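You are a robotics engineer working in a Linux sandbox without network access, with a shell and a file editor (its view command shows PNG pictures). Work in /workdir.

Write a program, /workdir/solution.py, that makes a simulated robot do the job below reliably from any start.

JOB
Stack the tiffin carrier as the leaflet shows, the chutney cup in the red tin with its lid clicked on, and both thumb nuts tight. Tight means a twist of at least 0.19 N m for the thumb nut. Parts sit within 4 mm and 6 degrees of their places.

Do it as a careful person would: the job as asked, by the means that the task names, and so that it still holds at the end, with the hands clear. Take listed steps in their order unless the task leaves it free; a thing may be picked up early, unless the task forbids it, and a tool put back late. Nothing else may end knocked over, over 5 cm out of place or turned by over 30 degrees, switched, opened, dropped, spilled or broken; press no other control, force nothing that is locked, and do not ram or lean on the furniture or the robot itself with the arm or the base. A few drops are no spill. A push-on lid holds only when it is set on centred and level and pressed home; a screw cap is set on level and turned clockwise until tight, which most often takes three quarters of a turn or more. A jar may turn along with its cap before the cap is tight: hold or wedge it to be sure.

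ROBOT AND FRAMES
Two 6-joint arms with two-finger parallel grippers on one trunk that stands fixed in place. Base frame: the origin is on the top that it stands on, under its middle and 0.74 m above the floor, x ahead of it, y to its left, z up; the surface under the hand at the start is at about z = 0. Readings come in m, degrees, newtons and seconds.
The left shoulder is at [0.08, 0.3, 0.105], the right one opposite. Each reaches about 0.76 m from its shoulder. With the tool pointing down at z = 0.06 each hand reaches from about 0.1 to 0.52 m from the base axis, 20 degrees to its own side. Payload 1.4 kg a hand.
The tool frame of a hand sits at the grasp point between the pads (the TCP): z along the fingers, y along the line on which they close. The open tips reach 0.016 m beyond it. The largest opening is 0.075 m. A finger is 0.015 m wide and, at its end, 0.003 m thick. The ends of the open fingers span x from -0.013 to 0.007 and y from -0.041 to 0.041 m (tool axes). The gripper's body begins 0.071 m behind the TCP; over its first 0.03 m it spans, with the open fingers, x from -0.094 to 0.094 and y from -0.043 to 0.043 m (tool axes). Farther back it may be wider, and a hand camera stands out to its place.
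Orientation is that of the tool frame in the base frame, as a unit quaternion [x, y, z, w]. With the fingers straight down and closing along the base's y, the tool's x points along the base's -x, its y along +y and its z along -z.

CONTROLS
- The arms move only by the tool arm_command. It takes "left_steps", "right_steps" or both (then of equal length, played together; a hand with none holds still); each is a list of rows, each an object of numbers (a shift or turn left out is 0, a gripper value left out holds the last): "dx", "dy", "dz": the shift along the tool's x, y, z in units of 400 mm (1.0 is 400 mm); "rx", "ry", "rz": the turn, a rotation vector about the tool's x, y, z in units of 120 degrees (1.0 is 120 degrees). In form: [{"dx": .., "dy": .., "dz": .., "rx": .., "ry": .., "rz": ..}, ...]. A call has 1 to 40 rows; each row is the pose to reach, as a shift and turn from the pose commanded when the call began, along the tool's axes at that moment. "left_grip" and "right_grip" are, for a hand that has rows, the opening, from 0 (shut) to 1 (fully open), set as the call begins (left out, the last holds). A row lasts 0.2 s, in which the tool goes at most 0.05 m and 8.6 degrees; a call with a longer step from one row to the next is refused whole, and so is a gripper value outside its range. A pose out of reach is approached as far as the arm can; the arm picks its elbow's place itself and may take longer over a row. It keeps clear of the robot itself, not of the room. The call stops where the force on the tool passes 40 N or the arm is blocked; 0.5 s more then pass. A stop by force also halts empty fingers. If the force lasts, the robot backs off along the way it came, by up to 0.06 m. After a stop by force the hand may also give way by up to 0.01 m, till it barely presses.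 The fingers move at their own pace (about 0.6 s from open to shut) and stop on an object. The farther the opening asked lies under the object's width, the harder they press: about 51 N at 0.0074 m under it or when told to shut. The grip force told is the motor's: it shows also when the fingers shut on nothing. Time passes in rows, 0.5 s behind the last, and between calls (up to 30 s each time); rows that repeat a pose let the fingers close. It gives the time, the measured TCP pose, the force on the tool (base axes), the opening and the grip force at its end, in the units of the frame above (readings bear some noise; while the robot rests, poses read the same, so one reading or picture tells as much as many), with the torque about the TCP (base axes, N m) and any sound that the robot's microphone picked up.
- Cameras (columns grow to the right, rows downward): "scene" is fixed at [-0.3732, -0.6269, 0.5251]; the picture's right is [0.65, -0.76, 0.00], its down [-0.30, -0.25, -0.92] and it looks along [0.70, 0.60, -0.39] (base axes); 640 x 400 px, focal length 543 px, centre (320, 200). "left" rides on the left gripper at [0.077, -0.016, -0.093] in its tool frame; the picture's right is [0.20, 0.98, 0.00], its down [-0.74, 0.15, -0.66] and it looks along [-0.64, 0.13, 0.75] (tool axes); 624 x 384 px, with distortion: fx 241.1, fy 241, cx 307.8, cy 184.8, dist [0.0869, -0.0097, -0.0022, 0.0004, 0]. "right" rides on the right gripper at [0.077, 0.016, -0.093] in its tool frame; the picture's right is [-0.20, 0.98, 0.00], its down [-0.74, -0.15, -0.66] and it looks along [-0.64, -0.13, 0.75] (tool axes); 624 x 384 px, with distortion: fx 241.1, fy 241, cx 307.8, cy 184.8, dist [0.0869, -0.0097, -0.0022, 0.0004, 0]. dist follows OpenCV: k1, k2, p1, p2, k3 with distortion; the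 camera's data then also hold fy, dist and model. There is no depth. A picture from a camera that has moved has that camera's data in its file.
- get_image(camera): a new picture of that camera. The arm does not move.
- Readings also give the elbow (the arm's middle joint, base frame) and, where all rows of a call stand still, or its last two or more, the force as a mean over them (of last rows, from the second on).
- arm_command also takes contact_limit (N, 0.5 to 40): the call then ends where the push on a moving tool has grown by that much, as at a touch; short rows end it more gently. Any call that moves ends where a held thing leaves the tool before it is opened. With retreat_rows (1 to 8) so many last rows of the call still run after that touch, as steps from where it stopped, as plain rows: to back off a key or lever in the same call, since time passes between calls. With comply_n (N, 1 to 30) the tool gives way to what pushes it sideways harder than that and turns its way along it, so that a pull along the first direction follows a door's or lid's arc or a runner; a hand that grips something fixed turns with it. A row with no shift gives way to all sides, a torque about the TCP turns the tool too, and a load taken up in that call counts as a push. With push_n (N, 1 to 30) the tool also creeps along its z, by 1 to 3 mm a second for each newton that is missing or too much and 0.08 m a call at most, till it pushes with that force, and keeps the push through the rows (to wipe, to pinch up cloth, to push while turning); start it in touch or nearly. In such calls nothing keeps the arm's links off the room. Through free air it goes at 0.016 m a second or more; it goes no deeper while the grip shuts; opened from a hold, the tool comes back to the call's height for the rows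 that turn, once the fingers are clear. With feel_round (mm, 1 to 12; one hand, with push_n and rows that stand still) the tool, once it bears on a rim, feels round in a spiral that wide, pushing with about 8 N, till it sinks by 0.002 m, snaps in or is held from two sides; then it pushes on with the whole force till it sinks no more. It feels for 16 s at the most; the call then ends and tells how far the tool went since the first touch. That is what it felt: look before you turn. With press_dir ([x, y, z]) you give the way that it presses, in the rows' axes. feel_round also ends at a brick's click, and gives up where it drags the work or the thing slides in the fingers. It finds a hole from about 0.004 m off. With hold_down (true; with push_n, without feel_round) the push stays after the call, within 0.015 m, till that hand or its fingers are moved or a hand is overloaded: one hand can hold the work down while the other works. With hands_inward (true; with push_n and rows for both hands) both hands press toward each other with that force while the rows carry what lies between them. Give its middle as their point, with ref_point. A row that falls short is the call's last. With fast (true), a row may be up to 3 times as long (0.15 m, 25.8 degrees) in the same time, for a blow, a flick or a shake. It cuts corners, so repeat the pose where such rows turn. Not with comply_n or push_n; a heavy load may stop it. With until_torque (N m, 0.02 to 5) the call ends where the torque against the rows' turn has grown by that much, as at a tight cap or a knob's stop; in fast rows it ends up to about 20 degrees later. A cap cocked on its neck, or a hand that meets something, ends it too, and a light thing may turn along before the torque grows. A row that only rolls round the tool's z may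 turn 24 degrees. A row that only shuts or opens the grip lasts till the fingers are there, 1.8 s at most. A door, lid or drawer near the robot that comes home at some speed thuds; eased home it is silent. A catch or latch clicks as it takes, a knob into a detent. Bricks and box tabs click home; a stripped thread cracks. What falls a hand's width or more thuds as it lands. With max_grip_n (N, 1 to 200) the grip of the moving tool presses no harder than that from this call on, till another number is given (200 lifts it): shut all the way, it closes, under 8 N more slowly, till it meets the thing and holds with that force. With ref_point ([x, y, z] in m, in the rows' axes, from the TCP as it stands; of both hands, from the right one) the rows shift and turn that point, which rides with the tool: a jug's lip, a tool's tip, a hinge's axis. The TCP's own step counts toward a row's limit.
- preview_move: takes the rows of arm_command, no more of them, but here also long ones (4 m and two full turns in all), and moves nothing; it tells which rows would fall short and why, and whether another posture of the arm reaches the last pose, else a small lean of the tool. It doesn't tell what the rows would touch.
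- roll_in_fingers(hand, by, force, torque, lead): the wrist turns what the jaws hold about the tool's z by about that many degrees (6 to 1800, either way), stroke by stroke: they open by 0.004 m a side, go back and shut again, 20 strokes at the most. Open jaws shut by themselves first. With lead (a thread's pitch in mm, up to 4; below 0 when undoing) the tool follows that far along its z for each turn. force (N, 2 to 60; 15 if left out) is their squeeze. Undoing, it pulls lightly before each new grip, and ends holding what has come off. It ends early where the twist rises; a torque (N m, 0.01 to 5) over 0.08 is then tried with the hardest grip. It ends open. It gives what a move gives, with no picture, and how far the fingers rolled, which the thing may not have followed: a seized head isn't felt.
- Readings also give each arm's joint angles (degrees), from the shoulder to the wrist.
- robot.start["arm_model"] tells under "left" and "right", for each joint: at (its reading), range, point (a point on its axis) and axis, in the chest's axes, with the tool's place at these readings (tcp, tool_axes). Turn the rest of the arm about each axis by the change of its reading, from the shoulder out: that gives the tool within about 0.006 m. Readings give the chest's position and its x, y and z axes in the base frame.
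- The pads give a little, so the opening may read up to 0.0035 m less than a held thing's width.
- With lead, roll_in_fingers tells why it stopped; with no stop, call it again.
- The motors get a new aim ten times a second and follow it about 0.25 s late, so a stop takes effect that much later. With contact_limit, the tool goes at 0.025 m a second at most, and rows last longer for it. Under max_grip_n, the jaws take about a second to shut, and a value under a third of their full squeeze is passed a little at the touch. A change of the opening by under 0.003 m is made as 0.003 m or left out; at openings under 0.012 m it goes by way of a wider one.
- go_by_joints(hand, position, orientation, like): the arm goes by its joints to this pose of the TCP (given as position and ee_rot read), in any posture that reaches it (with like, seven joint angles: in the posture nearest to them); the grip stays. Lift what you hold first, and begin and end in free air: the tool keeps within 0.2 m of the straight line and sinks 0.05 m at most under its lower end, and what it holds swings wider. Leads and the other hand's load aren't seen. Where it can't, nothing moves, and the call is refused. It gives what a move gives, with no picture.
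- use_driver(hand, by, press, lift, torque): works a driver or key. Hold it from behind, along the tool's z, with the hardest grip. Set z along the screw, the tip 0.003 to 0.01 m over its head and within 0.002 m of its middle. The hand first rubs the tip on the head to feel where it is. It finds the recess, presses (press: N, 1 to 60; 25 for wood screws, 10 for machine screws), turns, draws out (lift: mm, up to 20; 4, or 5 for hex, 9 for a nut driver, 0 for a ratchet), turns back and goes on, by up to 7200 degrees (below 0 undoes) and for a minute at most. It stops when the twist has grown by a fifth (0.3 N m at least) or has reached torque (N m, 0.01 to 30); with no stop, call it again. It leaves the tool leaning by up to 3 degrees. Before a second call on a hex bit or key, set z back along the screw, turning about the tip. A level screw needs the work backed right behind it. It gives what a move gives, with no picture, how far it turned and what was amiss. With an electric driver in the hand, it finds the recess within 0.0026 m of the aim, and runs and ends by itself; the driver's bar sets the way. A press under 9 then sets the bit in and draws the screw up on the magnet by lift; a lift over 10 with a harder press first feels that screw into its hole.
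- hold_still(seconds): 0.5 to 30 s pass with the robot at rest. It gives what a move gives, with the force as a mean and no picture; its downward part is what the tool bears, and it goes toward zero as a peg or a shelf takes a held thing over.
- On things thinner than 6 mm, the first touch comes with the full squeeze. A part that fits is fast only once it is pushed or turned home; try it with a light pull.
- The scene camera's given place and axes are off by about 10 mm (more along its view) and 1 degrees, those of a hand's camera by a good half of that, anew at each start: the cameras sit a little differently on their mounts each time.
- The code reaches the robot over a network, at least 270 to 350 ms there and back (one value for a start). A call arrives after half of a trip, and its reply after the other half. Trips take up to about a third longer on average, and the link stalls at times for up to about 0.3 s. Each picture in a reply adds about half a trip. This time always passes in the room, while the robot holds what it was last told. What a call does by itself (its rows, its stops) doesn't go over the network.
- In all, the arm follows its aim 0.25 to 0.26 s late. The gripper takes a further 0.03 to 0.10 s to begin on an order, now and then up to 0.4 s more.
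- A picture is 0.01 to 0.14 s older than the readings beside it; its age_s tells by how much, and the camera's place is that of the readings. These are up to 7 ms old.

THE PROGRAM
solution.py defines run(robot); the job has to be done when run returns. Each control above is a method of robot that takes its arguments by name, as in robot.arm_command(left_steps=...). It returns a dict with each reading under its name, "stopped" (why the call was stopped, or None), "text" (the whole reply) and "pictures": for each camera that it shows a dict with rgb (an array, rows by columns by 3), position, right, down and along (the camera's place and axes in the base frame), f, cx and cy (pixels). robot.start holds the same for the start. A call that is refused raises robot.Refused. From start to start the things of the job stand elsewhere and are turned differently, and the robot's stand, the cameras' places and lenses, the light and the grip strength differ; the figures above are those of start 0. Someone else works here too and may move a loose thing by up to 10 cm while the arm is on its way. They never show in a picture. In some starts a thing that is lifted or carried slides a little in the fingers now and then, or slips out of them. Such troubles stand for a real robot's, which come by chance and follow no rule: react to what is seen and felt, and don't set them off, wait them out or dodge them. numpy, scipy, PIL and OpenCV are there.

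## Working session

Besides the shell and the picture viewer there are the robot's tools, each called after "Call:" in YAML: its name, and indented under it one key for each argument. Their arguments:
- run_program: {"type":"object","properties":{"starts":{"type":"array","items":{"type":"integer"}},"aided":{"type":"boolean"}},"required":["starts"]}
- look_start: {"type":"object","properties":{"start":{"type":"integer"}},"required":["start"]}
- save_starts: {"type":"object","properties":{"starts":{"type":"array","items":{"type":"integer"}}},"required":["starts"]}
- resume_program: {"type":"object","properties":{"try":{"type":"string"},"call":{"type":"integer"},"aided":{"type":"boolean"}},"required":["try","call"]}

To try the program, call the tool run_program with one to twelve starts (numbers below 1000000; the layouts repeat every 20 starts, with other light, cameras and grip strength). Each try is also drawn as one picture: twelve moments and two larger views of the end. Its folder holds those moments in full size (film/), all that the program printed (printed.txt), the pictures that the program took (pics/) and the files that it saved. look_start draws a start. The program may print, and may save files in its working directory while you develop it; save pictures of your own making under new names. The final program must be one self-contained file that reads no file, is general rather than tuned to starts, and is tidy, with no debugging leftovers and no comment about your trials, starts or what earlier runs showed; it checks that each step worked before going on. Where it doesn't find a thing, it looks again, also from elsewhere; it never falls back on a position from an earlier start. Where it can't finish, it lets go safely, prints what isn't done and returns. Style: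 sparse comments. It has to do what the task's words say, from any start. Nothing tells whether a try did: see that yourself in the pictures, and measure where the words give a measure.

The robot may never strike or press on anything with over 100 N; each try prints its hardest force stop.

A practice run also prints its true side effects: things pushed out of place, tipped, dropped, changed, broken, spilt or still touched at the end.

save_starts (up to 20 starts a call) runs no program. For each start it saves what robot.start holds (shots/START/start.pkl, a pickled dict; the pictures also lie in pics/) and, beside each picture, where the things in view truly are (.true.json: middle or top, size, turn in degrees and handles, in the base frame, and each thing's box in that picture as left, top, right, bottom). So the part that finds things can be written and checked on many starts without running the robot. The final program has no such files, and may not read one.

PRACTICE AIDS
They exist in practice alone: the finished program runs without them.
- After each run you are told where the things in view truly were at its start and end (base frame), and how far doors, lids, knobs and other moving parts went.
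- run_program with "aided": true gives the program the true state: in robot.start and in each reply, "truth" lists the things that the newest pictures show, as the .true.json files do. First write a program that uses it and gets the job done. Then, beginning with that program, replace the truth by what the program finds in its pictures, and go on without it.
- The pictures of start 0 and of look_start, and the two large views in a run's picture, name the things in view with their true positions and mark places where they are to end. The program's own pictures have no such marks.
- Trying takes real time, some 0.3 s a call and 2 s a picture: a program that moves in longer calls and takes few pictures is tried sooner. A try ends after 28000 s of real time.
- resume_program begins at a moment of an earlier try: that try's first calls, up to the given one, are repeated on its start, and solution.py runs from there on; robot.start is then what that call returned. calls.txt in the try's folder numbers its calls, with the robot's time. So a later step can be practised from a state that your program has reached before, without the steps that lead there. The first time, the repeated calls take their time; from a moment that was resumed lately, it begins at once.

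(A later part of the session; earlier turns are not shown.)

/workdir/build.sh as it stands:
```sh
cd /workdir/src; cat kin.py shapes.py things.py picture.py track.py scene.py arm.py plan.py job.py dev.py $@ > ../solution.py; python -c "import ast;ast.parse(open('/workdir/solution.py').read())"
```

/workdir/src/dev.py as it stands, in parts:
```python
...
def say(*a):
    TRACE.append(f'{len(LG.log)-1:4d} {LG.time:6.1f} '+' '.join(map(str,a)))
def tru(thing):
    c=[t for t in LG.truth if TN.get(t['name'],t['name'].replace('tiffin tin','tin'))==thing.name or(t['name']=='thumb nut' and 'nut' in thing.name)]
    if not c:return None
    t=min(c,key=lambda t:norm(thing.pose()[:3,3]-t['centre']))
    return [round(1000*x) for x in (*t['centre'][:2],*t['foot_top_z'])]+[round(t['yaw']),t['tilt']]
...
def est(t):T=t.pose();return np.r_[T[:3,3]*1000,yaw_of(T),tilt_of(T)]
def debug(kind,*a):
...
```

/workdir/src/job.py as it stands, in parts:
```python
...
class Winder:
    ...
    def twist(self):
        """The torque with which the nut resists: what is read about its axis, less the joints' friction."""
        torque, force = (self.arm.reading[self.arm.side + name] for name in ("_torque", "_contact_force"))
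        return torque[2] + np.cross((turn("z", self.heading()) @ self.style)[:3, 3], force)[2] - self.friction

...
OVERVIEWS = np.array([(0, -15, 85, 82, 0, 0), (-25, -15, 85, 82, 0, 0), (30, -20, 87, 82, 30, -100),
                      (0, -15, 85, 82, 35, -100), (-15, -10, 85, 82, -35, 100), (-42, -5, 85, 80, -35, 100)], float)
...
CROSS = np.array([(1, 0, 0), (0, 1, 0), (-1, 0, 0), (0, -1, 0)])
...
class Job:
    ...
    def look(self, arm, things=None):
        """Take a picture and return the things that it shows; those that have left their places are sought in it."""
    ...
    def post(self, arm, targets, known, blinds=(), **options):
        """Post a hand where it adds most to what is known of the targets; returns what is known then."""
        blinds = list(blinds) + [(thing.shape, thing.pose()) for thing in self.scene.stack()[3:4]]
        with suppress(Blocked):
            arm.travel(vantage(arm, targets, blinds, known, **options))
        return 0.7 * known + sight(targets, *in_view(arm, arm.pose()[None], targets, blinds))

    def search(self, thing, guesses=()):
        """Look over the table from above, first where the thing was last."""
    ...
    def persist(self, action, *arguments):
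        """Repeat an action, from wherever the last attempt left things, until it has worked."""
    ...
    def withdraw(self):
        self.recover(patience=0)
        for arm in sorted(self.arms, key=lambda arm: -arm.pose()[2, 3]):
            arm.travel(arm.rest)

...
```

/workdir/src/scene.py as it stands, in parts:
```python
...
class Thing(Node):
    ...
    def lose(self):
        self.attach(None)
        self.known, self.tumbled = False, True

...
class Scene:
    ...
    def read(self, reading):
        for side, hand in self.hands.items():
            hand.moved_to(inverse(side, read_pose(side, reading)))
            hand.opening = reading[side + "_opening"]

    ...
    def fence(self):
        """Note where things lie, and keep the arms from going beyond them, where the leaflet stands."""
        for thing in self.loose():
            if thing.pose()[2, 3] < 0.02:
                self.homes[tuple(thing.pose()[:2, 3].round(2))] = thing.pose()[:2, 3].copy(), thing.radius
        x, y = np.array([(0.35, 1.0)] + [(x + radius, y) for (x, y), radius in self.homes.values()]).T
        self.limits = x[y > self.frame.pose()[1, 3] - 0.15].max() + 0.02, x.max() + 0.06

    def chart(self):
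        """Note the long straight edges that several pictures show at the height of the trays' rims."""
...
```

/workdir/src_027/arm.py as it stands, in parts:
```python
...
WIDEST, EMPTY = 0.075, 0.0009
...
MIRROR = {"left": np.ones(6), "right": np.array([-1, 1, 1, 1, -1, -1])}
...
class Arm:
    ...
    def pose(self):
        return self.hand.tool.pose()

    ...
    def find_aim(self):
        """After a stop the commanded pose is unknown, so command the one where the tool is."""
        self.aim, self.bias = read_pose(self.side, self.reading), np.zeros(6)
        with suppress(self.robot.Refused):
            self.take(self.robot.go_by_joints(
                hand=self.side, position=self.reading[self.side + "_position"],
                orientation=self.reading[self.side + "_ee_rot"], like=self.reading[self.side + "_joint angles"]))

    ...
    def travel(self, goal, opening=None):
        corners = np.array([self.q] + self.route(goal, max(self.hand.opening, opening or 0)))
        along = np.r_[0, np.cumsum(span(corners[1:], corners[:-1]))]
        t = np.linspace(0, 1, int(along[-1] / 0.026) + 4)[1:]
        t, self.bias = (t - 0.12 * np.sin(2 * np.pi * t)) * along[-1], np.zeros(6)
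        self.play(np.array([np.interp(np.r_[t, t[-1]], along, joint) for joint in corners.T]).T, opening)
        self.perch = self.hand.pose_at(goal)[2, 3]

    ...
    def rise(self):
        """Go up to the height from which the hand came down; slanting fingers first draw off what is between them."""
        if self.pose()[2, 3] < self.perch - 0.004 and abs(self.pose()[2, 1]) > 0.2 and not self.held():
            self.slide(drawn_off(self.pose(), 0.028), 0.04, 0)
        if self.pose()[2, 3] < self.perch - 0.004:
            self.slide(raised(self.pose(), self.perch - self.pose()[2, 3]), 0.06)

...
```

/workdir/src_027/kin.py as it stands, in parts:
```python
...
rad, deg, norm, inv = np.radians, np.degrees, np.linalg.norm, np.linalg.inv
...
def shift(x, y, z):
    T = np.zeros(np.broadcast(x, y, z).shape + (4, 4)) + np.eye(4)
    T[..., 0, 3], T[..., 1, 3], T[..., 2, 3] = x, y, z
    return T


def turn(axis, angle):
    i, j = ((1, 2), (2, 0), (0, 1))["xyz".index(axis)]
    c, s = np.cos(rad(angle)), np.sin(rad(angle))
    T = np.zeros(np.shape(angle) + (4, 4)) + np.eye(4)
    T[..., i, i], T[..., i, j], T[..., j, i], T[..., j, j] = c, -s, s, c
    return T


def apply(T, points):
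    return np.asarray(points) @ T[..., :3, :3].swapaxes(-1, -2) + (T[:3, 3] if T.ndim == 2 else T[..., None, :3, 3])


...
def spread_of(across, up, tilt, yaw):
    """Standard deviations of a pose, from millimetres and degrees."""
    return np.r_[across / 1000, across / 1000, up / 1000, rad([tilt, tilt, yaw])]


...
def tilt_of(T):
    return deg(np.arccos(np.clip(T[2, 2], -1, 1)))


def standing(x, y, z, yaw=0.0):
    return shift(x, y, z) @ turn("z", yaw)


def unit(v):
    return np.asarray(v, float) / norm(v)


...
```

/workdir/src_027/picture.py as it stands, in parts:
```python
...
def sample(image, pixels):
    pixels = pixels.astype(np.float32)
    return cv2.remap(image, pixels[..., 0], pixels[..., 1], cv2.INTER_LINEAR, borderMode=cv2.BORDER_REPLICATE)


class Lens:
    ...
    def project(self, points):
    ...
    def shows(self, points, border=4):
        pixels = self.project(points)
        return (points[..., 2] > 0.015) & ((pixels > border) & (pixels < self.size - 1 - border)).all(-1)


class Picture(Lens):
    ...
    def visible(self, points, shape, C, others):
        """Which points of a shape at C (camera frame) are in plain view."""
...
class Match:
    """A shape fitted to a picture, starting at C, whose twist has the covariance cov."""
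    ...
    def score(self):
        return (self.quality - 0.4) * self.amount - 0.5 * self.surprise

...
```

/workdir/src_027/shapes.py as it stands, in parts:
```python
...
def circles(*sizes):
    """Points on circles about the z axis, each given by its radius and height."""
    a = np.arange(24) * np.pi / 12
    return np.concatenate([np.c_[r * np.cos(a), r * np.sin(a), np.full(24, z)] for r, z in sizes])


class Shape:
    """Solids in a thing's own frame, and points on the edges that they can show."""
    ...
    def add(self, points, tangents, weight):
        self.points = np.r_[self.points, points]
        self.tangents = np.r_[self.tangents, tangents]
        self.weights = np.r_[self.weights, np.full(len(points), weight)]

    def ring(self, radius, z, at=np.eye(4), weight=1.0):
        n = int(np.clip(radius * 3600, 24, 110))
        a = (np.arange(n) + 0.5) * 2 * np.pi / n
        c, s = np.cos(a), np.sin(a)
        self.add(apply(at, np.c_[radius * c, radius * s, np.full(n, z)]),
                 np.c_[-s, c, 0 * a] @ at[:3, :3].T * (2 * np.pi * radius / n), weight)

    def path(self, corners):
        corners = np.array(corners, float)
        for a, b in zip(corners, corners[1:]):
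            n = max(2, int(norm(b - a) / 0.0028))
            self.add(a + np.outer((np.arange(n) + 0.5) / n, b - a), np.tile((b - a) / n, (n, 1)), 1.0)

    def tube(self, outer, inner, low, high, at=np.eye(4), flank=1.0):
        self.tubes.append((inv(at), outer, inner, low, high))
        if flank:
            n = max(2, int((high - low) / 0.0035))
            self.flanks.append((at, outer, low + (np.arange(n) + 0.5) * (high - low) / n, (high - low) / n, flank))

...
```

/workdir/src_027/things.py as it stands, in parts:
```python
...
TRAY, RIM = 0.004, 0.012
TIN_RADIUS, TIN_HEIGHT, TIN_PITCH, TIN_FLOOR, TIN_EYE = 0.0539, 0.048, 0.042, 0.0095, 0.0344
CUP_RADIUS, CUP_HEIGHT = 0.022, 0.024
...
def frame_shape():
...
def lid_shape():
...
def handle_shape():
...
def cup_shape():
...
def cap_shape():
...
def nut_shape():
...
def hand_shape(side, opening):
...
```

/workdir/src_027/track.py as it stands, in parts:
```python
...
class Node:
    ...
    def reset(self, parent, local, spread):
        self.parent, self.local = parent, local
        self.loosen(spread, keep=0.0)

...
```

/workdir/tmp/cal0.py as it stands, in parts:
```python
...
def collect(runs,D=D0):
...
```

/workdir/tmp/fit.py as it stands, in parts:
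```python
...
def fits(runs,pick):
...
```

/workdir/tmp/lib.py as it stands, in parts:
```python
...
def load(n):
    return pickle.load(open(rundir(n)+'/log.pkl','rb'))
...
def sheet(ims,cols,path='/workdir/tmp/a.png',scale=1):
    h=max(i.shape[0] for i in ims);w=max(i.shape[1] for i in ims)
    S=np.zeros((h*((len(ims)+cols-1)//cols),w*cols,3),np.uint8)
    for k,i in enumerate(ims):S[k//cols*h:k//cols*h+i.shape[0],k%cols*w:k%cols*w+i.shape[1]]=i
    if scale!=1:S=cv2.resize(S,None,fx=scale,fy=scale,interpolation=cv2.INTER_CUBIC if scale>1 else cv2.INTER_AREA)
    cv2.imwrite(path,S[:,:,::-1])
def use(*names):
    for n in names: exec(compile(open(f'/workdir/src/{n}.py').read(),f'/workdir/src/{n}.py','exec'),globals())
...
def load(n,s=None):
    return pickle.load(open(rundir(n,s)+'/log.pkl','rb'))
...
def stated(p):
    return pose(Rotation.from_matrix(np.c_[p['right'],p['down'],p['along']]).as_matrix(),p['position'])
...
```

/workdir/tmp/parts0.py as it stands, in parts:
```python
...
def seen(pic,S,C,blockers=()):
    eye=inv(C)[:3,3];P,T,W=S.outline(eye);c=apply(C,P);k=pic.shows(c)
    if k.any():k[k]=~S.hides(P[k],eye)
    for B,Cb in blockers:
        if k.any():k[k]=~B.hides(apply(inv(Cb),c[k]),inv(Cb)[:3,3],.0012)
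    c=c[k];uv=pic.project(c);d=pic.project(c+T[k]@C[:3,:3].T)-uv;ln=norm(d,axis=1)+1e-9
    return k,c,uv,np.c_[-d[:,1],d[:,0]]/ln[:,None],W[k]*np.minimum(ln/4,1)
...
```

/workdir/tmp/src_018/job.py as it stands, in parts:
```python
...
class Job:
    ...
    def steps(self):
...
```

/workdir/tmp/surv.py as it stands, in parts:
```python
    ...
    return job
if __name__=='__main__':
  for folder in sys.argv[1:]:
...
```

```bash
cd /workdir; cat > tmp/adopt.py <<'E'
def adopt(robot):
    global JOB
    now=robot.start;robot.start=pickle.load(open('/workdir/shots/1014/start.pkl','rb'))
    JOB=job=Job(robot);sc=job.scene;sc.read(now)
    for arm in job.arms:arm.reading=now;arm.find_aim();arm.perch=0.12
    def put(t,parent,T):t.reset(parent,T,spread_of(2,1,.5,2) if parent is None else spread_of(1,.7,.7,1));t.known=True;t.votes[0]=100
    put(sc.frame,None,standing(.423,-.084,0,-21))
    for s in job.steps[:4]:put(s.thing,sc.frame,shift(0,0,s.seat))
    put(sc.lid,None,standing(.442,-.292,TRAY,-94));put(sc.handle,None,standing(.298,-.47,TRAY,-82));put(sc.cap,None,standing(.385,.085,TRAY))
    put(sc.nuts[0],None,standing(.32,.085,TRAY));put(sc.nuts[1],None,standing(.263,.085,TRAY))
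    for p in((.442,-.47),(.298,.22),(.298,-.292),(.442,.22)):sc.homes[p]=np.array(p),TIN_RADIUS
    sc.homes[(.49,.09)]=np.array((.487,.092)),CUP_RADIUS
    sc.fence()
    for arm in job.arms:arm.rise()
    for arm in job.arms[::-1]:arm.travel(arm.rest)
    for i,view in enumerate(OVERVIEWS):
        for arm in job.arms:
            with suppress(Setback):
                arm.travel(view*MIRROR[arm.side],0.0 if i==1 else WIDEST);job.look(arm,sc.things)
        if i==4:job.arms[1].travel(job.arms[1].rest)
    sc.chart()
    sc.cup.reset(None,standing(.487,.092,.05),spread_of(2,1,1,0));sc.cup.lose()
    return job
def finish(job,steps):
    for step in steps:
        debug('step',step.thing.name);job.persist(job.put,step)
E
cat > tmp/cupdata.py <<'E'
def main(robot):
    job=adopt(robot);sc=job.scene;cup=sc.cup;sc.focus=[cup]
    job.search(cup);say('note found',est(cup),tru(cup))
    t=tru(cup);cup.reset(None,standing(*cup.pose()[:2,3],TRAY+CUP_HEIGHT)@turn('x',180),spread_of(2,1,2,0))
    known=0.0
    for k in range(10):
        arm=job.arms[0]
        known=job.post(arm,(cup.pose()@cup.middle)[:3,3]+.03*CROSS,known,steep=(.9,.7,.5)[k%3]);job.look(arm);say('note view',est(cup),tru(cup))
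    job.arms[0].travel(job.arms[0].rest)
    finish(job,job.steps[4:6]);job.withdraw()
E
sh build.sh ../tmp/adopt.py ../tmp/cupdata.py
```

```text
(no output)
```

Call:
resume_program:
  try: "027_start1014"
  call: 242
  aided: true

```text
start 1014: the program ran to its end; ended at 1113 s after 179 calls; force stops 0; side effects: none; picture: runs/029_start1014/film.png
truly, at the start (base frame, m): tiffin frame middle [0.423, -0.084, 0.106], turned 159.0 degrees; green tiffin tin middle [0.442, -0.47, 0.028], turned -86.0 degrees; blue tiffin tin middle [0.298, 0.22, 0.028], turned -95.0 degrees; yellow tiffin tin middle [0.298, -0.292, 0.028], turned -93.0 degrees; red tiffin tin middle [0.442, 0.22, 0.028], turned -84.0 degrees; chutney cup middle [0.487, 0.092, 0.016], turned 52.0 degrees; tiffin lid middle [0.442, -0.292, 0.017], turned -94.0 degrees; tiffin handle middle [0.298, -0.47, 0.025], turned -82.0 degrees; chutney cup lid middle [0.385, 0.085, 0.009], turned -90.0 degrees; thumb nut middle [0.32, 0.085, 0.011], turned -90.0 degrees; thumb nut middle [0.263, 0.085, 0.011], turned -90.0 degrees; large tiffin tray middle [0.37, -0.38, 0.006], turned -90.0 degrees; small tiffin tray middle [0.37, 0.175, 0.006], turned -90.0 degrees; tiffin leaflet middle [0.648, 0.266, 0.133], turned -90.0 degrees; roti cloth middle [0.206, 0.631, 0.013], its own corners [[0.13, 0.636, 0.001], [0.206, 0.678, 0.001], [0.332, 0.682, 0.001], [0.219, 0.58, 0.001]], 30% lying open
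truly, at the end (base frame, m): tiffin frame middle [0.423, -0.084, 0.106], turned 159.0 degrees; green tiffin tin middle [0.424, -0.083, 0.029], turned -21.0 degrees; blue tiffin tin middle [0.424, -0.085, 0.071], turned -21.0 degrees; yellow tiffin tin middle [0.423, -0.083, 0.113], turned -21.0 degrees; red tiffin tin middle [0.425, -0.084, 0.155], turned -21.0 degrees; chutney cup middle [0.425, -0.083, 0.151], turned -96.0 degrees; tiffin lid middle [0.442, -0.292, 0.017], turned -94.0 degrees; tiffin handle middle [0.298, -0.47, 0.025], turned -82.0 degrees; chutney cup lid middle [0.425, -0.083, 0.161], turned -158.0 degrees; thumb nut middle [0.32, 0.085, 0.011], turned -90.0 degrees; thumb nut middle [0.263, 0.085, 0.011], turned -90.0 degrees; large tiffin tray middle [0.37, -0.38, 0.006], turned -90.0 degrees; roti cloth middle [0.206, 0.631, 0.013], its own corners [[0.13, 0.636, 0.001], [0.206, 0.678, 0.001], [0.332, 0.682, 0.001], [0.219, 0.58, 0.001]], 30% lying open; small tiffin tray middle [0.37, 0.175, 0.006], turned -90.0 degrees
```

```bash
cd /workdir; grep -v "  play" runs/029_start1014/trace.txt | cut -c1-240 | head -120
```

```text
   7  650.2   miss left green tin n=25 q=0.33 s=0
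   9  655.1   miss right green tin n=29 q=0.36 s=1
  11  659.1   miss left blue tin n=27 q=0.45 s=3
  13  663.2   miss right blue tin n=21 q=0.42 s=1
  13  663.2   miss right yellow tin n=24 q=0.42 s=0
  29  717.3   miss right blue tin n=16 q=0.43 s=0
  33  730.1   miss left green tin n=20 q=0.37 s=0
  36  741.0   miss right green tin n=81 q=0.42 s=3
  36  741.0 vantage left doubt 0.31 [1 1 1 0] [-50.9  46.1 219. ]
  38  746.8   cand left [427.  90.  -1.] tilt 3 n 57 q 0.79 con 0.54 col 1.00 s 1.6 ev 1.96
  38  746.8   cand left [428.  89.  24.] tilt 178 n 40 q 0.69 con 0.57 col 1.00 s 0.6 ev 1.87
  38  746.8 vantage left doubt 0.12 [1 1 1 1] [-133.8  -11.4  123.7]
  41  758.1   miss left green tin n=39 q=0.38 s=5
  41  758.1 vantage left doubt 0.11 [1 1 1 1] [-95.3 -68.3 125.4]
  43  762.4 note orient 0 [(22, 0.81, 1.0), (20, 0.74, 1.0), (22, 0.73, 1.0)]
  43  762.4 refound chutney cup [427.5  90.7   3.2  -0.    0.5] [428, 89, 4, 28, 145, 180]
  43  762.4 note found [427.5  90.7   3.2  -0.    0.5] [428, 89, 4, 28, 145, 180]
  43  762.4 vantage left doubt 0.30 [1 1 1 1] [-39.6 -53.  158.5]
  45  776.2 note view [428.4  91.1  27.8   0.  178.7] [428, 89, 4, 28, 145, 180]
  45  776.2 vantage left doubt 0.14 [1 1 1 1] [ 24.7  99.3 148.5]
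  48  786.4 note view [428.3  90.7  28.    0.  179.4] [428, 89, 4, 28, 145, 180]
  48  786.4 vantage left doubt 0.13 [1 1 1 1] [ 24.1 102.1 145.7]
  50  789.0 note view [428.3  91.   27.7   0.  179.2] [428, 89, 4, 28, 145, 180]
  50  789.0 vantage left doubt 0.11 [1 1 1 1] [-56.4 -34.5 163.3]
  52  795.5 note view [428.3  91.1  27.4  -0.  178.6] [428, 89, 4, 28, 145, 180]
  52  795.5 vantage left doubt 0.11 [1 1 1 1] [-86.2 -29.5 171.2]
  54  798.9 jump left chutney cup [ 2.  -1.1  1.9  0.1 -2.2  0. ] 0.67 0.76
  54  798.9 note view [429.7  92.1  26.8  -0.  176.5] [428, 89, 4, 28, 145, 180]
  54  798.9 vantage left doubt 0.10 [1 1 1 1] [ 33.7  87.5 140.5]
  56  804.7 note view [429.2  92.3  26.9  -0.  176.8] [428, 89, 4, 28, 145, 180]
  56  804.7 vantage left doubt 0.10 [1 1 1 1] [  1.3  55.5 156.9]
  58  808.2 jump left chutney cup [-1.1  2.5  2.5  3.4  1.9 -0. ] 0.65 0.75
  58  808.2 note view [428.1  90.3  25.5  -0.  177.8] [428, 89, 4, 28, 145, 180]
  58  808.2 vantage left doubt 0.11 [1 1 1 1] [  1.2  58.8 156.7]
  60  810.9 note view [428.4  90.3  24.2  -0.  177.7] [428, 89, 4, 28, 145, 180]
  60  810.9 vantage left doubt 0.10 [1 1 1 1] [-108.8   93.3   95.3]
  62  816.2 jump left chutney cup [ 1.6 -1.6  0.1 -3.7  2.2  0. ] 0.66 0.72
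  62  816.2 note view [429.8  92.   24.2  -0.  177.8] [428, 89, 4, 28, 145, 180]
  62  816.2 vantage left doubt 0.09 [1 1 1 1] [-17.4 -22.2 161. ]
  65  825.6 note view [429.3  92.4  24.3  -0.  177.3] [428, 89, 4, 28, 145, 180]
  66  833.5 SNAP chutney cup 66
  66  833.5 choose chutney cup [np.float64(4.03), np.float64(4.75)]
  69  844.0 jump left chutney cup [-1.2  2.  -0.2 -1.4 -3.9 -0. ] 0.68 0.75
  76  859.6 grasp left chutney cup off [ 0.4 -0.6 -1.3 -0.2  0.1 -0.1] lean 180 open 60.0 [428.3  90.6  24.4  -0.1 177.9] [428, 89, 4, 28, 145, 180]
  79  864.6 lifted left chutney cup off [ 2.7 -1.   0.7 -1.3 -5.2 -0.1] lean 180 open 42.9 [427.   90.4  94.2  -0.3 176.3] [427, 90, 72, 97, 145, 179]
  79  864.6 note meeting [ 0.2 -0.   0.1] 85 40
  89  903.9 jump right chutney cup [ 1.1 -0.7  0.7 -3.3 -0.5  0. ] 0.66 0.76
  92  909.8 grasp right chutney cup off [-0.7 -0.5 -0.6 -0.2 -0.2 -0. ] lean 40 open 60.0 [233.2 -23.6 142.9  44.6  99.5] [236, -35, 107, 171, -155, 97]
  96  916.2 lifted right chutney cup off [ 1.4  0.5  0.5 -1.2  0.8  0.8] lean 40 open 42.6 [233.8 -23.3 141.4  41.3  97.9] [235, -35, 107, 171, -155, 97]
  98  929.9 vantage left doubt 0.61 [0 0 1 0] [-65.6 151.1 200.1]
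 101  937.3 inspect chutney cup rel [ 1.1  1.3 96.1  0.3 -0.2 -0. ] sd [0.5 0.4 0.3 0.6 0.5 0.5] keys [ 1.7 96.1] | est [427.5 -82.3 225.6  46.    1. ] [424, -84, 225, 251, -99, 2] | base [426.4 -83.7 129.5 -21.5   0.8] [425, -85, 131, 179,
 105  945.8 inspect chutney cup rel [-0.3 -1.9 15.7  0.2 -0.4  0.2] sd [0.4 0.4 0.3 0.5 0.5 0.4] keys [ 1.9 15.7] | est [427.8 -85.3 145.3  46.2   0.8] [425, -86, 146, 171, -99, 2] | base [426.4 -83.8 129.7 -21.5   0.8] [425, -85, 131, 179,
 108  951.8 inspect chutney cup rel [-0.4 -0.8 19.2  0.   0.2 -0.4] sd [0.4 0.3 0.2 0.4 0.4 0.4] keys [ 0.9 19.2] | est [427.1 -84.6 148.9  45.7   1. ] [424, -85, 150, 174, -99, 1] | base [426.5 -83.8 129.6 -21.5   0.8] [425, -85, 131, 179,
 108  951.8 vantage left doubt 0.61 [0 0 0 0] [-65.1 151.2 199.2]
 111  956.1 inspect chutney cup rel [-0.7 -0.3 19.2  0.1  0.1 -0.4] sd [0.3 0.3 0.2 0.4 0.4 0.4] keys [ 0.7 19.2] | est [426.5 -84.4 148.9  45.7   1. ] [424, -85, 150, 174, -99, 1] | base [426.5 -83.8 129.6 -21.4   0.8] [425, -85, 131, 179,
 114  962.0 inspect chutney cup rel [ 0.1  0.3 20.1  0.1 -0.1  0.1] sd [0.3 0.3 0.2 0.4 0.4 0.4] keys [ 0.3 20.1] | est [426.7 -83.5 149.7  46.2   0.8] [424, -84, 150, 175, -99, 1] | base [426.5 -83.8 129.6 -21.4   0.8] [425, -85, 131, 179,
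 116  967.1 unseen chutney cup 0
 117  967.1 inspect chutney cup rel [ 0.7 -0.3  9.1  0.4 -1.4  0.1] sd [1.7 3.5 3.6 2.5 2.9 1.1] keys [0.8 9.1] | est [427.6 -83.7 138.7  46.2   1.2] [425, -84, 139, 165, -97, 2] | base [426.8 -84.1 129.6 -21.4   0.9] [425, -84, 131, 179, -
 119  970.8 unseen chutney cup 0
 120  970.8 inspect chutney cup rel [-1.7 -1.   7.6  1.   5.3 -1. ] sd [1.8 4.9 5.1 3.  3.6 1.5] keys [2.  7.6] | est [426.1 -85.6 137.2  46.    6.2] [425, -83, 139, 164, -98, 1] | base [426.4 -83.7 129.6 -20.6   0.9] [425, -84, 131, 179, -
 125  979.3 jump left chutney cup [ 0.4  0.6 -1.7  1.1 -3.3  0. ] 0.65 0.77
 125  979.3 inspect chutney cup rel [ 1.7  1.   7.2  0.2 -1.8 -1.1] sd [0.9 1.6 1.8 1.5 1.8 0. ] keys [2.  7.2] | est [427.6 -82.2 136.7  44.9   1.3] [425, -83, 139, 163, -98, 0] | base [427.  -84.2 129.6 -21.5   0.9] [425, -84, 131, 179, -
 125  979.3 vantage left doubt 0.53 [0 0 1 1] [ -0.4 128.2 152.9]
 127  983.3 inspect chutney cup rel [ 1.3  0.5  6.9  0.1 -0.8 -1.1] sd [0.7 0.9 1.  0.9 1.  0. ] keys [1.4 6.9] | est [427.4 -82.9 136.4  44.9   0.6] [425, -83, 139, 163, -98, 0] | base [426.8 -84.2 129.6 -21.5   0.9] [425, -84, 131, 179, -
 127  983.3 SNAP cup lid 127
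 127  983.3 choose cup lid [np.float64(4.28), np.float64(3.49)]
 133 1004.0 jump right cup lid [-2.6  3.9 -0.5  0.1  0.2 -0. ] 0.76 0.81
 136 1011.8 grasp right cup lid off [ 1.5 -0.6 -0.1 -0.1  0.3  0.1] lean 35 open 66.3 [378.9  83.6   2.8   0.    0.4] [379, 83, 4, 14, -91, 0]
 139 1017.0 lifted right cup lid off [ 1.1  0.4 -0.7  0.2 -0.5 -0.1] lean 35 open 49.8 [379.3  83.6  92.7   0.1   1.5] [376, 83, 93, 103, -91, 0]
 140 1023.5 vantage left doubt 0.29 [0 1 1 1] [-108.8  241.5  200.4]
 144 1032.9 inspect cup lid rel [-3.5 -1.6 84.7 -1.8  0.6 -0.1] sd [0.8 0.8 0.5 0.7 0.7 0.4] keys [ 3.8 84.7] | est [426.3 -80.4 222.5 -67.6   3.1] [422, -80, 222, 235, -158, 3] | base [427.4 -82.9 137.7  45.1   1.2] [425, -83, 139, 163, -9
 148 1040.8 inspect cup lid rel [ 1.5  0.5 27.1 -0.5 -0.2  0.2] sd [0.5 0.5 0.4 0.6 0.7 0.4] keys [ 1.5 27.1] | est [428.9 -84.1 164.9 -67.3   1.6] [426, -84, 165, 176, -159, 1] | base [427.3 -82.8 137.8  45.    1.2] [425, -83, 139, 163, -9
 151 1046.2 inspect cup lid rel [ 0.8  0.7 28.3 -0.2 -0.1  0.3] sd [0.5 0.5 0.4 0.6 0.6 0.4] keys [ 1.  28.3] | est [428.8 -83.3 166.1 -67.3   1.4] [426, -83, 166, 177, -159, 1] | base [427.3 -82.9 137.8  45.    1.2] [425, -83, 139, 163, -9
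 151 1046.2 vantage left doubt 0.25 [0 1 1 1] [-60.6 233.9 157.3]
 154 1051.2 inspect cup lid rel [ 0.4  0.3 28.3 -0.4 -0.   0.4] sd [0.4 0.4 0.4 0.6 0.6 0.4] keys [ 0.5 28.3] | est [428.4 -83.2 166.2 -67.2   1.6] [426, -83, 166, 177, -159, 1] | base [427.3 -82.8 137.9  45.    1.2] [425, -83, 139, 163, -9
 157 1056.2 inspect cup lid rel [ 0.4  0.9 18.9  0.3 -0.4  0.4] sd [0.8 0.5 0.6 1.3 0.9 1.1] keys [ 1.  18.9] | est [428.9 -83.6 156.8 -67.2   0.8] [426, -83, 157, 168, -159, 1] | base [427.6 -83.5 137.9  44.9   1.2] [426, -83, 139, 163, -9
 160 1059.6 inspect cup lid rel [ 0.8  1.  18.3  0.7  0.   0.3] sd [0.9 0.5 0.6 1.4 1.  1.5] keys [ 1.3 18.3] | est [428.6 -83.3 156.2 -67.3   0.7] [426, -83, 157, 168, -159, 0] | base [426.9 -83.  137.9  44.9   1.2] [426, -83, 139, 163, -9
 165 1067.6 inspect cup lid rel [ 0.3 -0.1 18.5  0.7 -1.  -0.2] sd [0.5 0.5 0.5 0.8 0.8 0. ] keys [ 0.3 18.5] | est [427.6 -83.3 156.4 -67.8   0.6] [425, -83, 158, 168, -158, 0] | base [427.2 -83.  137.9  44.9   1.2] [426, -83, 139, 163, -9
 171 1088.9 TEXT heard: snap
 172 1088.9 pressed 30 snap
 176 1093.9 inspect cup lid rel [ 0.5 -0.1 17.2  0.3 -0.6 -0.2] sd [0.4 0.5 0.4 0.8 0.8 0. ] keys [ 0.5 17.2] | est [427.6 -84.3 155.3 -67.9   0.5] [425, -83, 156, 166, -158, 0] | base [427.2 -83.8 138.1  44.9   0.9] [425, -83, 139, 163, -9
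```

```bash
cd /workdir; export OMP_NUM_THREADS=1; cat > tmp/cupset.py <<'E'
exec(open('tmp/lib.py').read());use('kin','shapes','things','picture','track','scene','arm','plan','job','dev')
import gc
out=[]
for d in sorted(glob.glob('runs/0*_start*')):
    run=int(d[5:8])
    if run<15 or not os.path.exists(d+'/fits.pkl') or not os.path.exists(d+'/log.pkl'):continue
    try:F=[f for f in pickle.load(open(d+'/fits.pkl','rb')) if f['name']=='chutney cup' and f['q']>.5 and norm(f['C'][:3,3])<.36]
    except Exception as e:print(d,e);continue
    if not F:continue
    L=pickle.load(open(d+'/log.pkl','rb'));n=0;seen=set()
    for f in F:
        r=L[f['call']][2];p=(r.get('pictures') or {}).get(f['side'])
        if p is None or f['call'] in seen:continue
        t=[t for t in r.get('truth') or [] if t['name']=='chutney cup']
        if not t:continue
        pic=dict(p,rgb=cv2.imdecode(p['rgb'],1));lens=Lens(pic)
        if f['camera'] is not None and norm(stated(p)[:3,3]-f['camera'][:3,3])>.04:continue
        seen.add(f['call'])
        out.append(dict(run=d[5:],call=f['call'],pic=p,C=f['C'],q=f['q'],tilt=t[0]['tilt'],z=t[0]['foot_top_z'][0],est=tilt_of(f['camera']@f['C']),others=f['others'],openings=f['openings']));n+=1
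    print(d,n);del L;gc.collect()
pickle.dump(out,open('tmp/cupset.pkl','wb'));print(len(out))
E
python tmp/cupset.py | tr '\n' ';'; ls -la tmp/cupset.pkl
```

```text
runs/019_start0 22;runs/019_start1 23;runs/019_start12 68;runs/019_start3 16;runs/020_start0 32;runs/020_start3 28;runs/020_start5 62;runs/020_start6 29;runs/022_start22 19;runs/022_start25 53;runs/022_start29 26;runs/022_start36 29;runs/023_start41 21;runs/023_start49 21;runs/023_start57 29;runs/025_start10 18;runs/025_start2 32;runs/025_start4 27;runs/025_start7 23;runs/026_start10 6;runs/026_start2 4;runs/026_start7 9;runs/029_start1014 39;636;-rw-r--r-- 1 agent agent 207134688 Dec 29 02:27 tmp/cupset.pkl
```

```bash
cd /workdir; export OMP_NUM_THREADS=1; cat > tmp/cupcrop.py <<'E'
exec(open('tmp/lib.py').read());use('kin','shapes','things','picture','track','scene','arm','plan','job','dev')
S=pickle.load(open('tmp/cupset.pkl','rb'))
def crop(s,n=150):
    p=dict(s['pic'],rgb=cv2.imdecode(s['pic']['rgb'],1));lens=Lens(p);C=s['C'];m=apply(C,[(0,0,.012)]);u=lens.project(m)[0].astype(int);half=int(241*.036/m[0,2])
    im=np.pad(p['rgb'],((300,300),(300,300),(0,0)))[u[1]+300-half:u[1]+300+half,u[0]+300-half:u[0]+300+half]
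    im=cv2.resize((255*(im/255)**.7).astype(np.uint8),(n,n),interpolation=cv2.INTER_CUBIC)
    el=abs(unit(inv(C)[:3,3]-(0,0,.012))[2]);cv2.putText(im,f"{s['run'][1:3]}/{s['run'][9:]}/{s['call']} {el:.2f}",(2,10),0,.35,(255,255,0),1,cv2.LINE_AA);return im
if __name__=='__main__':
    A=[s for s in S if s['tilt']>150];print(len(A))
    sheet([crop(s,250) for s in A],6)
E
python tmp/cupcrop.py
```

```text
21
```

View /workdir/tmp/a.png

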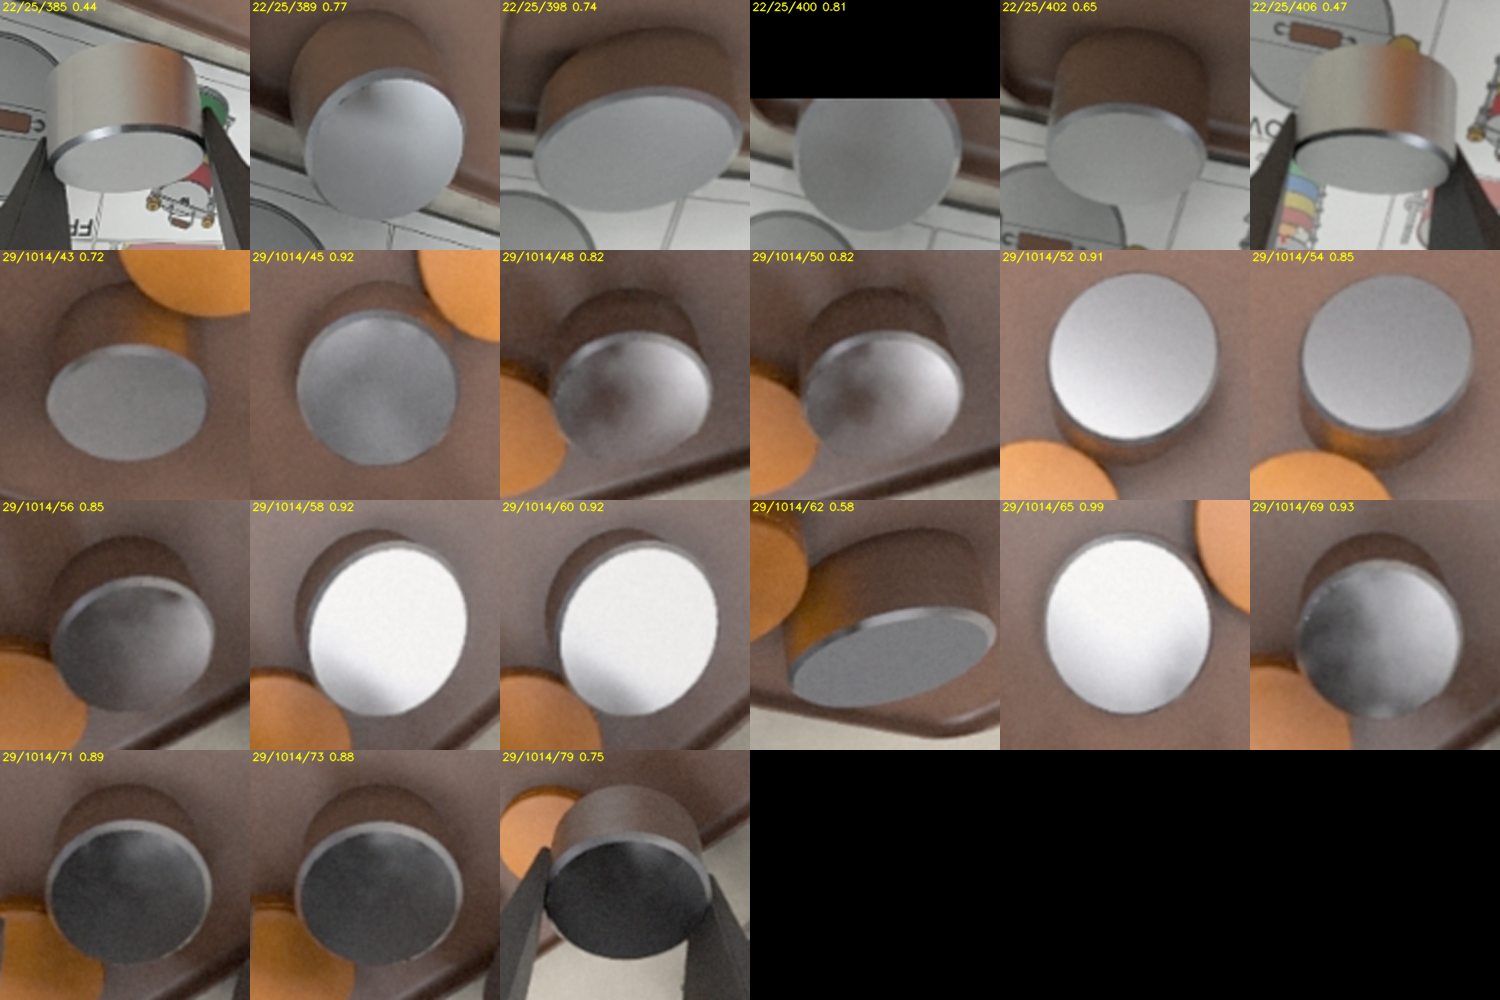

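```bash
cd /workdir; export OMP_NUM_THREADS=1; cat > tmp/c2.py <<'E'
exec(open('tmp/cupcrop.py').read().split("if __name__")[0])
A=[s for s in S if s['tilt']<20 and abs(unit(inv(s['C'])[:3,3]-(0,0,.024))[2])>.55 and Lens(dict(s['pic'],rgb=np.zeros((384,624,3)))).shows(apply(s['C'],circles((.022,.024)))).all() and norm(s['C'][:3,3])<.25];print(len(A))
A=A[::len(A)//63+1]
sheet([crop(s,170) for s in A],9)
E
python tmp/c2.py
```

```text
94
```

View /workdir/tmp/a.png

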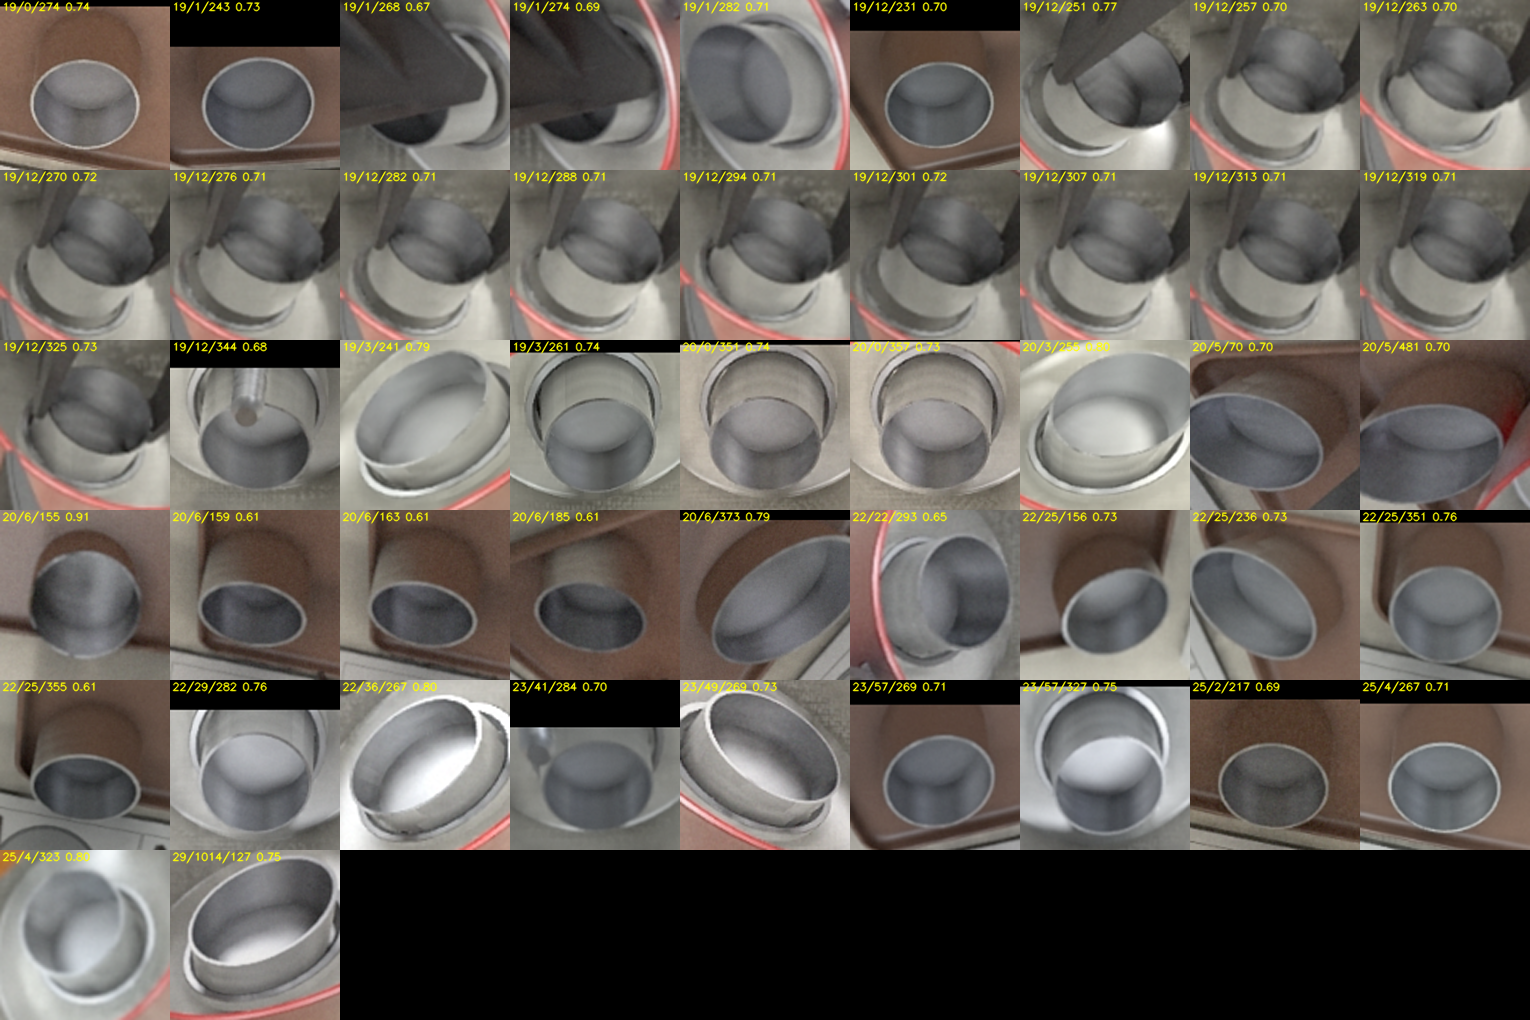

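```bash
cd /workdir; export OMP_NUM_THREADS=1; cat > tmp/c3.py <<'E'
exec(open('tmp/cupcrop.py').read().split("if __name__")[0])
sh=dict(zip(('green tin','blue tin','yellow tin','red tin'),map(tin_shape,('green','blue','yellow','red'))));sh.update({'frame':frame_shape(),'cup lid':cap_shape(),'tiffin lid':lid_shape(),'handle':handle_shape(),'first thumb nut':nut_shape(),'second thumb nut':nut_shape()})
out=[]
g=np.arange(-.030,.0301,.0005);X,Y=np.meshgrid(g,g)
for s in S:
    p=Picture(dict(s['pic'],rgb=cv2.imdecode(s['pic']['rgb'],1)))
    C=s['C']@shift(0,0,.012);closed=inv(C)[2,3]<0
    if closed:C=C@turn('x',180)
    C=C@shift(0,0,.012);e=inv(C)[:3,3];C=C@turn('z',deg(np.arctan2(e[1],e[0])));e=inv(C)[:3,3]
    others=[(sh[n] if n in sh else hand_shape(n,s['openings'][n]),D) for n,D in s['others']]
    P=np.c_[X.ravel(),Y.ravel(),0*X.ravel()]
    vis=p.visible(P,Shape(),C,others).reshape(X.shape)
    tone=sample(p.tone,p.project(apply(C,P)).reshape(*X.shape,2))
    if abs(s['est']-s['tilt'])>90:closed=not closed
    out.append(dict(name=f"{s['run'][1:3]}/{s['run'][9:]}/{s['call']}",e=e,vis=vis,tone=tone,closed=closed,grain=p.edges.grain,q=s['q'],z=s['z'],tilt=s['tilt'],px=241/apply(C,(0,0,0))[2]))
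pickle.dump(out,open('tmp/cuppatch.pkl','wb'))
E
python tmp/c3.py; cat > tmp/c4.py <<'E'
import pickle,numpy as np,cv2
O=pickle.load(open('tmp/cuppatch.pkl','rb'))
g=np.arange(-.030,.0301,.0005);X,Y=np.meshgrid(g,g);R=np.hypot(X,Y)
rows=[]
for o in O:
    e=o['e'];el=e[2]/np.linalg.norm(e);m=(R<.017)&o['vis'];share=m.sum()/(R<.017).sum()
    if share<.6 or el<.6:continue
    t=o['tone'].mean(2);x,y=X[m]/.017,Y[m]/.017
    k=.023/e[2];s=(np.hypot(X+(X-e[0])*k,Y+Y*k)-.0208)[m]*1000
    if min((s<-2).mean(),(s>2).mean())<.05:continue
    def res(deg,extra=()):
        A=np.array([x**i*y**j for i in range(deg+1) for j in range(deg+1-i)]+list(extra)).T
        c=np.linalg.lstsq(A,t[m],rcond=None)[0];return np.std(t[m]-A@c),c
    r3=res(3)[0];ex=[np.tanh((s-a)/1.2) for a in(-3,-1,1,3)];r3e=res(3,ex)[0];r4=res(4)[0];r4e=res(4,ex)[0]
    rows.append((o['closed'],o['name'],el,np.linalg.norm(e),r3,np.sqrt(r3**2-r3e**2),1-r3e**2/r3**2,r4,np.sqrt(r4**2-r4e**2),1-r4e**2/r4**2,o['grain'],o['z']))
for c in(True,False):
    A=[r for r in rows if r[0]==c];print('closed',c,len(A));V=np.array([r[2:] for r in A],float)
    print(np.round(np.percentile(V,[0,2,10,50,90,100],axis=0),2))
    if c:
        for r in A:print(r[1],np.round(r[2:],2))
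E
python tmp/c4.py
```

```text
closed True 19
[[0.69 0.12 0.28 0.03 0.01 0.27 0.02 0.01 0.35 0.  ]
 [0.69 0.12 0.29 0.04 0.01 0.27 0.03 0.01 0.35 0.  ]
 [0.7  0.12 0.31 0.06 0.01 0.3  0.05 0.01 0.37 0.  ]
 [0.8  0.16 1.55 0.24 0.03 1.26 0.18 0.02 0.48 0.  ]
 [0.91 0.17 2.37 0.78 0.15 1.92 0.49 0.16 0.55 0.11]
 [0.92 0.19 2.59 1.11 0.23 2.02 0.79 0.19 0.61 0.11]]
22/25/389 [0.74 0.16 1.55 0.74 0.23 1.17 0.42 0.13 0.37 0.  ]
22/25/398 [0.71 0.16 0.3  0.04 0.02 0.27 0.02 0.01 0.35 0.  ]
22/25/400 [0.78 0.16 0.63 0.23 0.13 0.49 0.2  0.16 0.35 0.  ]
29/1014/43 [0.69 0.16 0.52 0.11 0.05 0.49 0.04 0.01 0.51 0.  ]
29/1014/45 [0.91 0.16 1.37 0.19 0.02 1.05 0.36 0.12 0.45 0.  ]
29/1014/48 [0.79 0.17 2.54 0.97 0.15 1.81 0.79 0.19 0.48 0.  ]
29/1014/50 [0.8  0.17 2.59 1.11 0.18 1.92 0.76 0.16 0.47 0.  ]
29/1014/52 [0.9  0.17 0.28 0.03 0.01 0.27 0.06 0.04 0.49 0.  ]
29/1014/54 [0.83 0.18 0.31 0.06 0.04 0.31 0.06 0.04 0.48 0.  ]
29/1014/56 [0.82 0.16 1.89 0.32 0.03 1.5  0.14 0.01 0.47 0.  ]
29/1014/58 [0.91 0.16 1.11 0.18 0.03 0.77 0.07 0.01 0.46 0.  ]
29/1014/60 [0.91 0.16 1.1  0.2  0.03 0.74 0.1  0.02 0.47 0.  ]
29/1014/69 [0.92 0.19 2.32 0.2  0.01 2.02 0.35 0.03 0.46 0.  ]
29/1014/71 [0.87 0.14 2.23 0.38 0.03 1.94 0.33 0.03 0.51 0.  ]
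29/1014/73 [0.86 0.14 2.03 0.24 0.01 1.8  0.18 0.01 0.48 0.  ]
29/1014/79 [0.7  0.12 1.55 0.29 0.04 1.41 0.19 0.02 0.51 0.07]
29/1014/84 [0.7  0.12 2.07 0.37 0.03 1.4  0.18 0.02 0.54 0.11]
29/1014/87 [0.71 0.12 2.06 0.44 0.05 1.36 0.1  0.01 0.59 0.11]
29/1014/90 [0.72 0.12 2.02 0.49 0.06 1.26 0.15 0.01 0.61 0.11]
closed False 124
[[0.6  0.15 1.05 0.17 0.   0.62 0.27 0.02 0.35 0.  ]
 [0.61 0.16 1.96 0.59 0.04 1.42 0.41 0.04 0.35 0.  ]
 [0.65 0.16 2.82 1.19 0.16 2.08 0.89 0.14 0.35 0.  ]
 [0.7  0.22 3.87 2.59 0.44 3.06 2.09 0.46 0.38 0.14]
 [0.86 0.29 4.8  3.68 0.68 3.86 2.85 0.68 0.56 0.15]
 [0.94 0.34 8.05 6.83 0.82 5.98 5.   0.83 0.68 0.22]]
```

```bash
cd /workdir; export OMP_NUM_THREADS=1; cat > tmp/c5.py <<'E'
exec(open('tmp/cupcrop.py').read().split("if __name__")[0])
sh=dict(zip(('green tin','blue tin','yellow tin','red tin'),map(tin_shape,('green','blue','yellow','red'))));sh.update({'frame':frame_shape(),'cup lid':cap_shape(),'tiffin lid':lid_shape(),'handle':handle_shape(),'first thumb nut':nut_shape(),'second thumb nut':nut_shape()})
def variant(zb,rb,wb,rd,wd):
    shape = Shape()
    shape.tube(0.0218, 0.021, zb, CUP_HEIGHT)
    shape.ring(0.0218, CUP_HEIGHT)
    shape.tube(0.021 if not wd else rd, 0, 0, 0.001, flank=0)
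    shape.ring(rb, zb, weight=wb)
    if wd:shape.ring(rd,0,weight=wd)
    shape.ring(0.0208, 0.001, weight=0.3)
    if wd:shape.tube(0.0213,0,0.0003,0.0013,flank=0)
    return shape
V={'old':cup_shape(),'a':variant(.0012,.0218,.4,.0205,.6),'b':variant(.0017,.0218,.4,.0202,.6),'c':variant(.0008,.0218,.4,.0208,.6)}
F=[s for s in S if s['tilt']>150];U=[s for s in S if s['tilt']<20 and norm(s['C'][:3,3])<.2][::4]
for name,G in(('flipped',F),('upright',U)):
    res={k:[] for k in V}
    for s in G:
        p=Picture(dict(s['pic'],rgb=cv2.imdecode(s['pic']['rgb'],1)));C=s['C']
        if abs(s['est']-s['tilt'])>90:C=C@shift(0,0,.024)@turn('x',180)
        others=[(sh[n] if n in sh else hand_shape(n,s['openings'][n]),D) for n,D in s['others']]
        for k,shape in V.items():
            m=Match(p,shape,C,np.diag(spread_of(2,2,2,.2)**2),others,hops=6)
            res[k].append((m.quality,m.amount,m.score(),*(m.twist[2:3]*1000),1000*(norm(apply(m.pose(),(0,0,.012)))-norm(apply(C,(0,0,.012))))))
    print(name,len(G))
    for k in V:print(k,np.round(np.mean(res[k],0),2).tolist(),np.round(np.std(res[k],0),2).tolist())
E
python tmp/c5.py
```

```text
flipped 21
old [0.71, 56.43, 17.38, 0.32, 0.44] [0.06, 9.62, 4.57, 0.5, 0.51]
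a [0.67, 78.23, 21.11, -1.2, -1.14] [0.05, 12.15, 6.22, 0.65, 0.89]
b [0.67, 75.75, 19.68, -1.53, -1.49] [0.07, 11.14, 6.92, 0.67, 0.9]
c [0.67, 79.45, 21.02, -0.67, -0.6] [0.04, 12.37, 4.73, 0.54, 0.72]
upright 78
old [0.86, 46.14, 19.73, -0.09, 0.26] [0.09, 19.9, 6.91, 0.32, 0.52]
a [0.85, 49.02, 20.28, 0.02, -0.09] [0.1, 22.51, 7.43, 0.31, 0.76]
b [0.84, 48.82, 19.82, -0.01, -0.12] [0.1, 22.09, 6.96, 0.37, 0.89]
c [0.85, 48.89, 20.54, -0.0, 0.01] [0.09, 22.51, 7.65, 0.29, 0.62]
```

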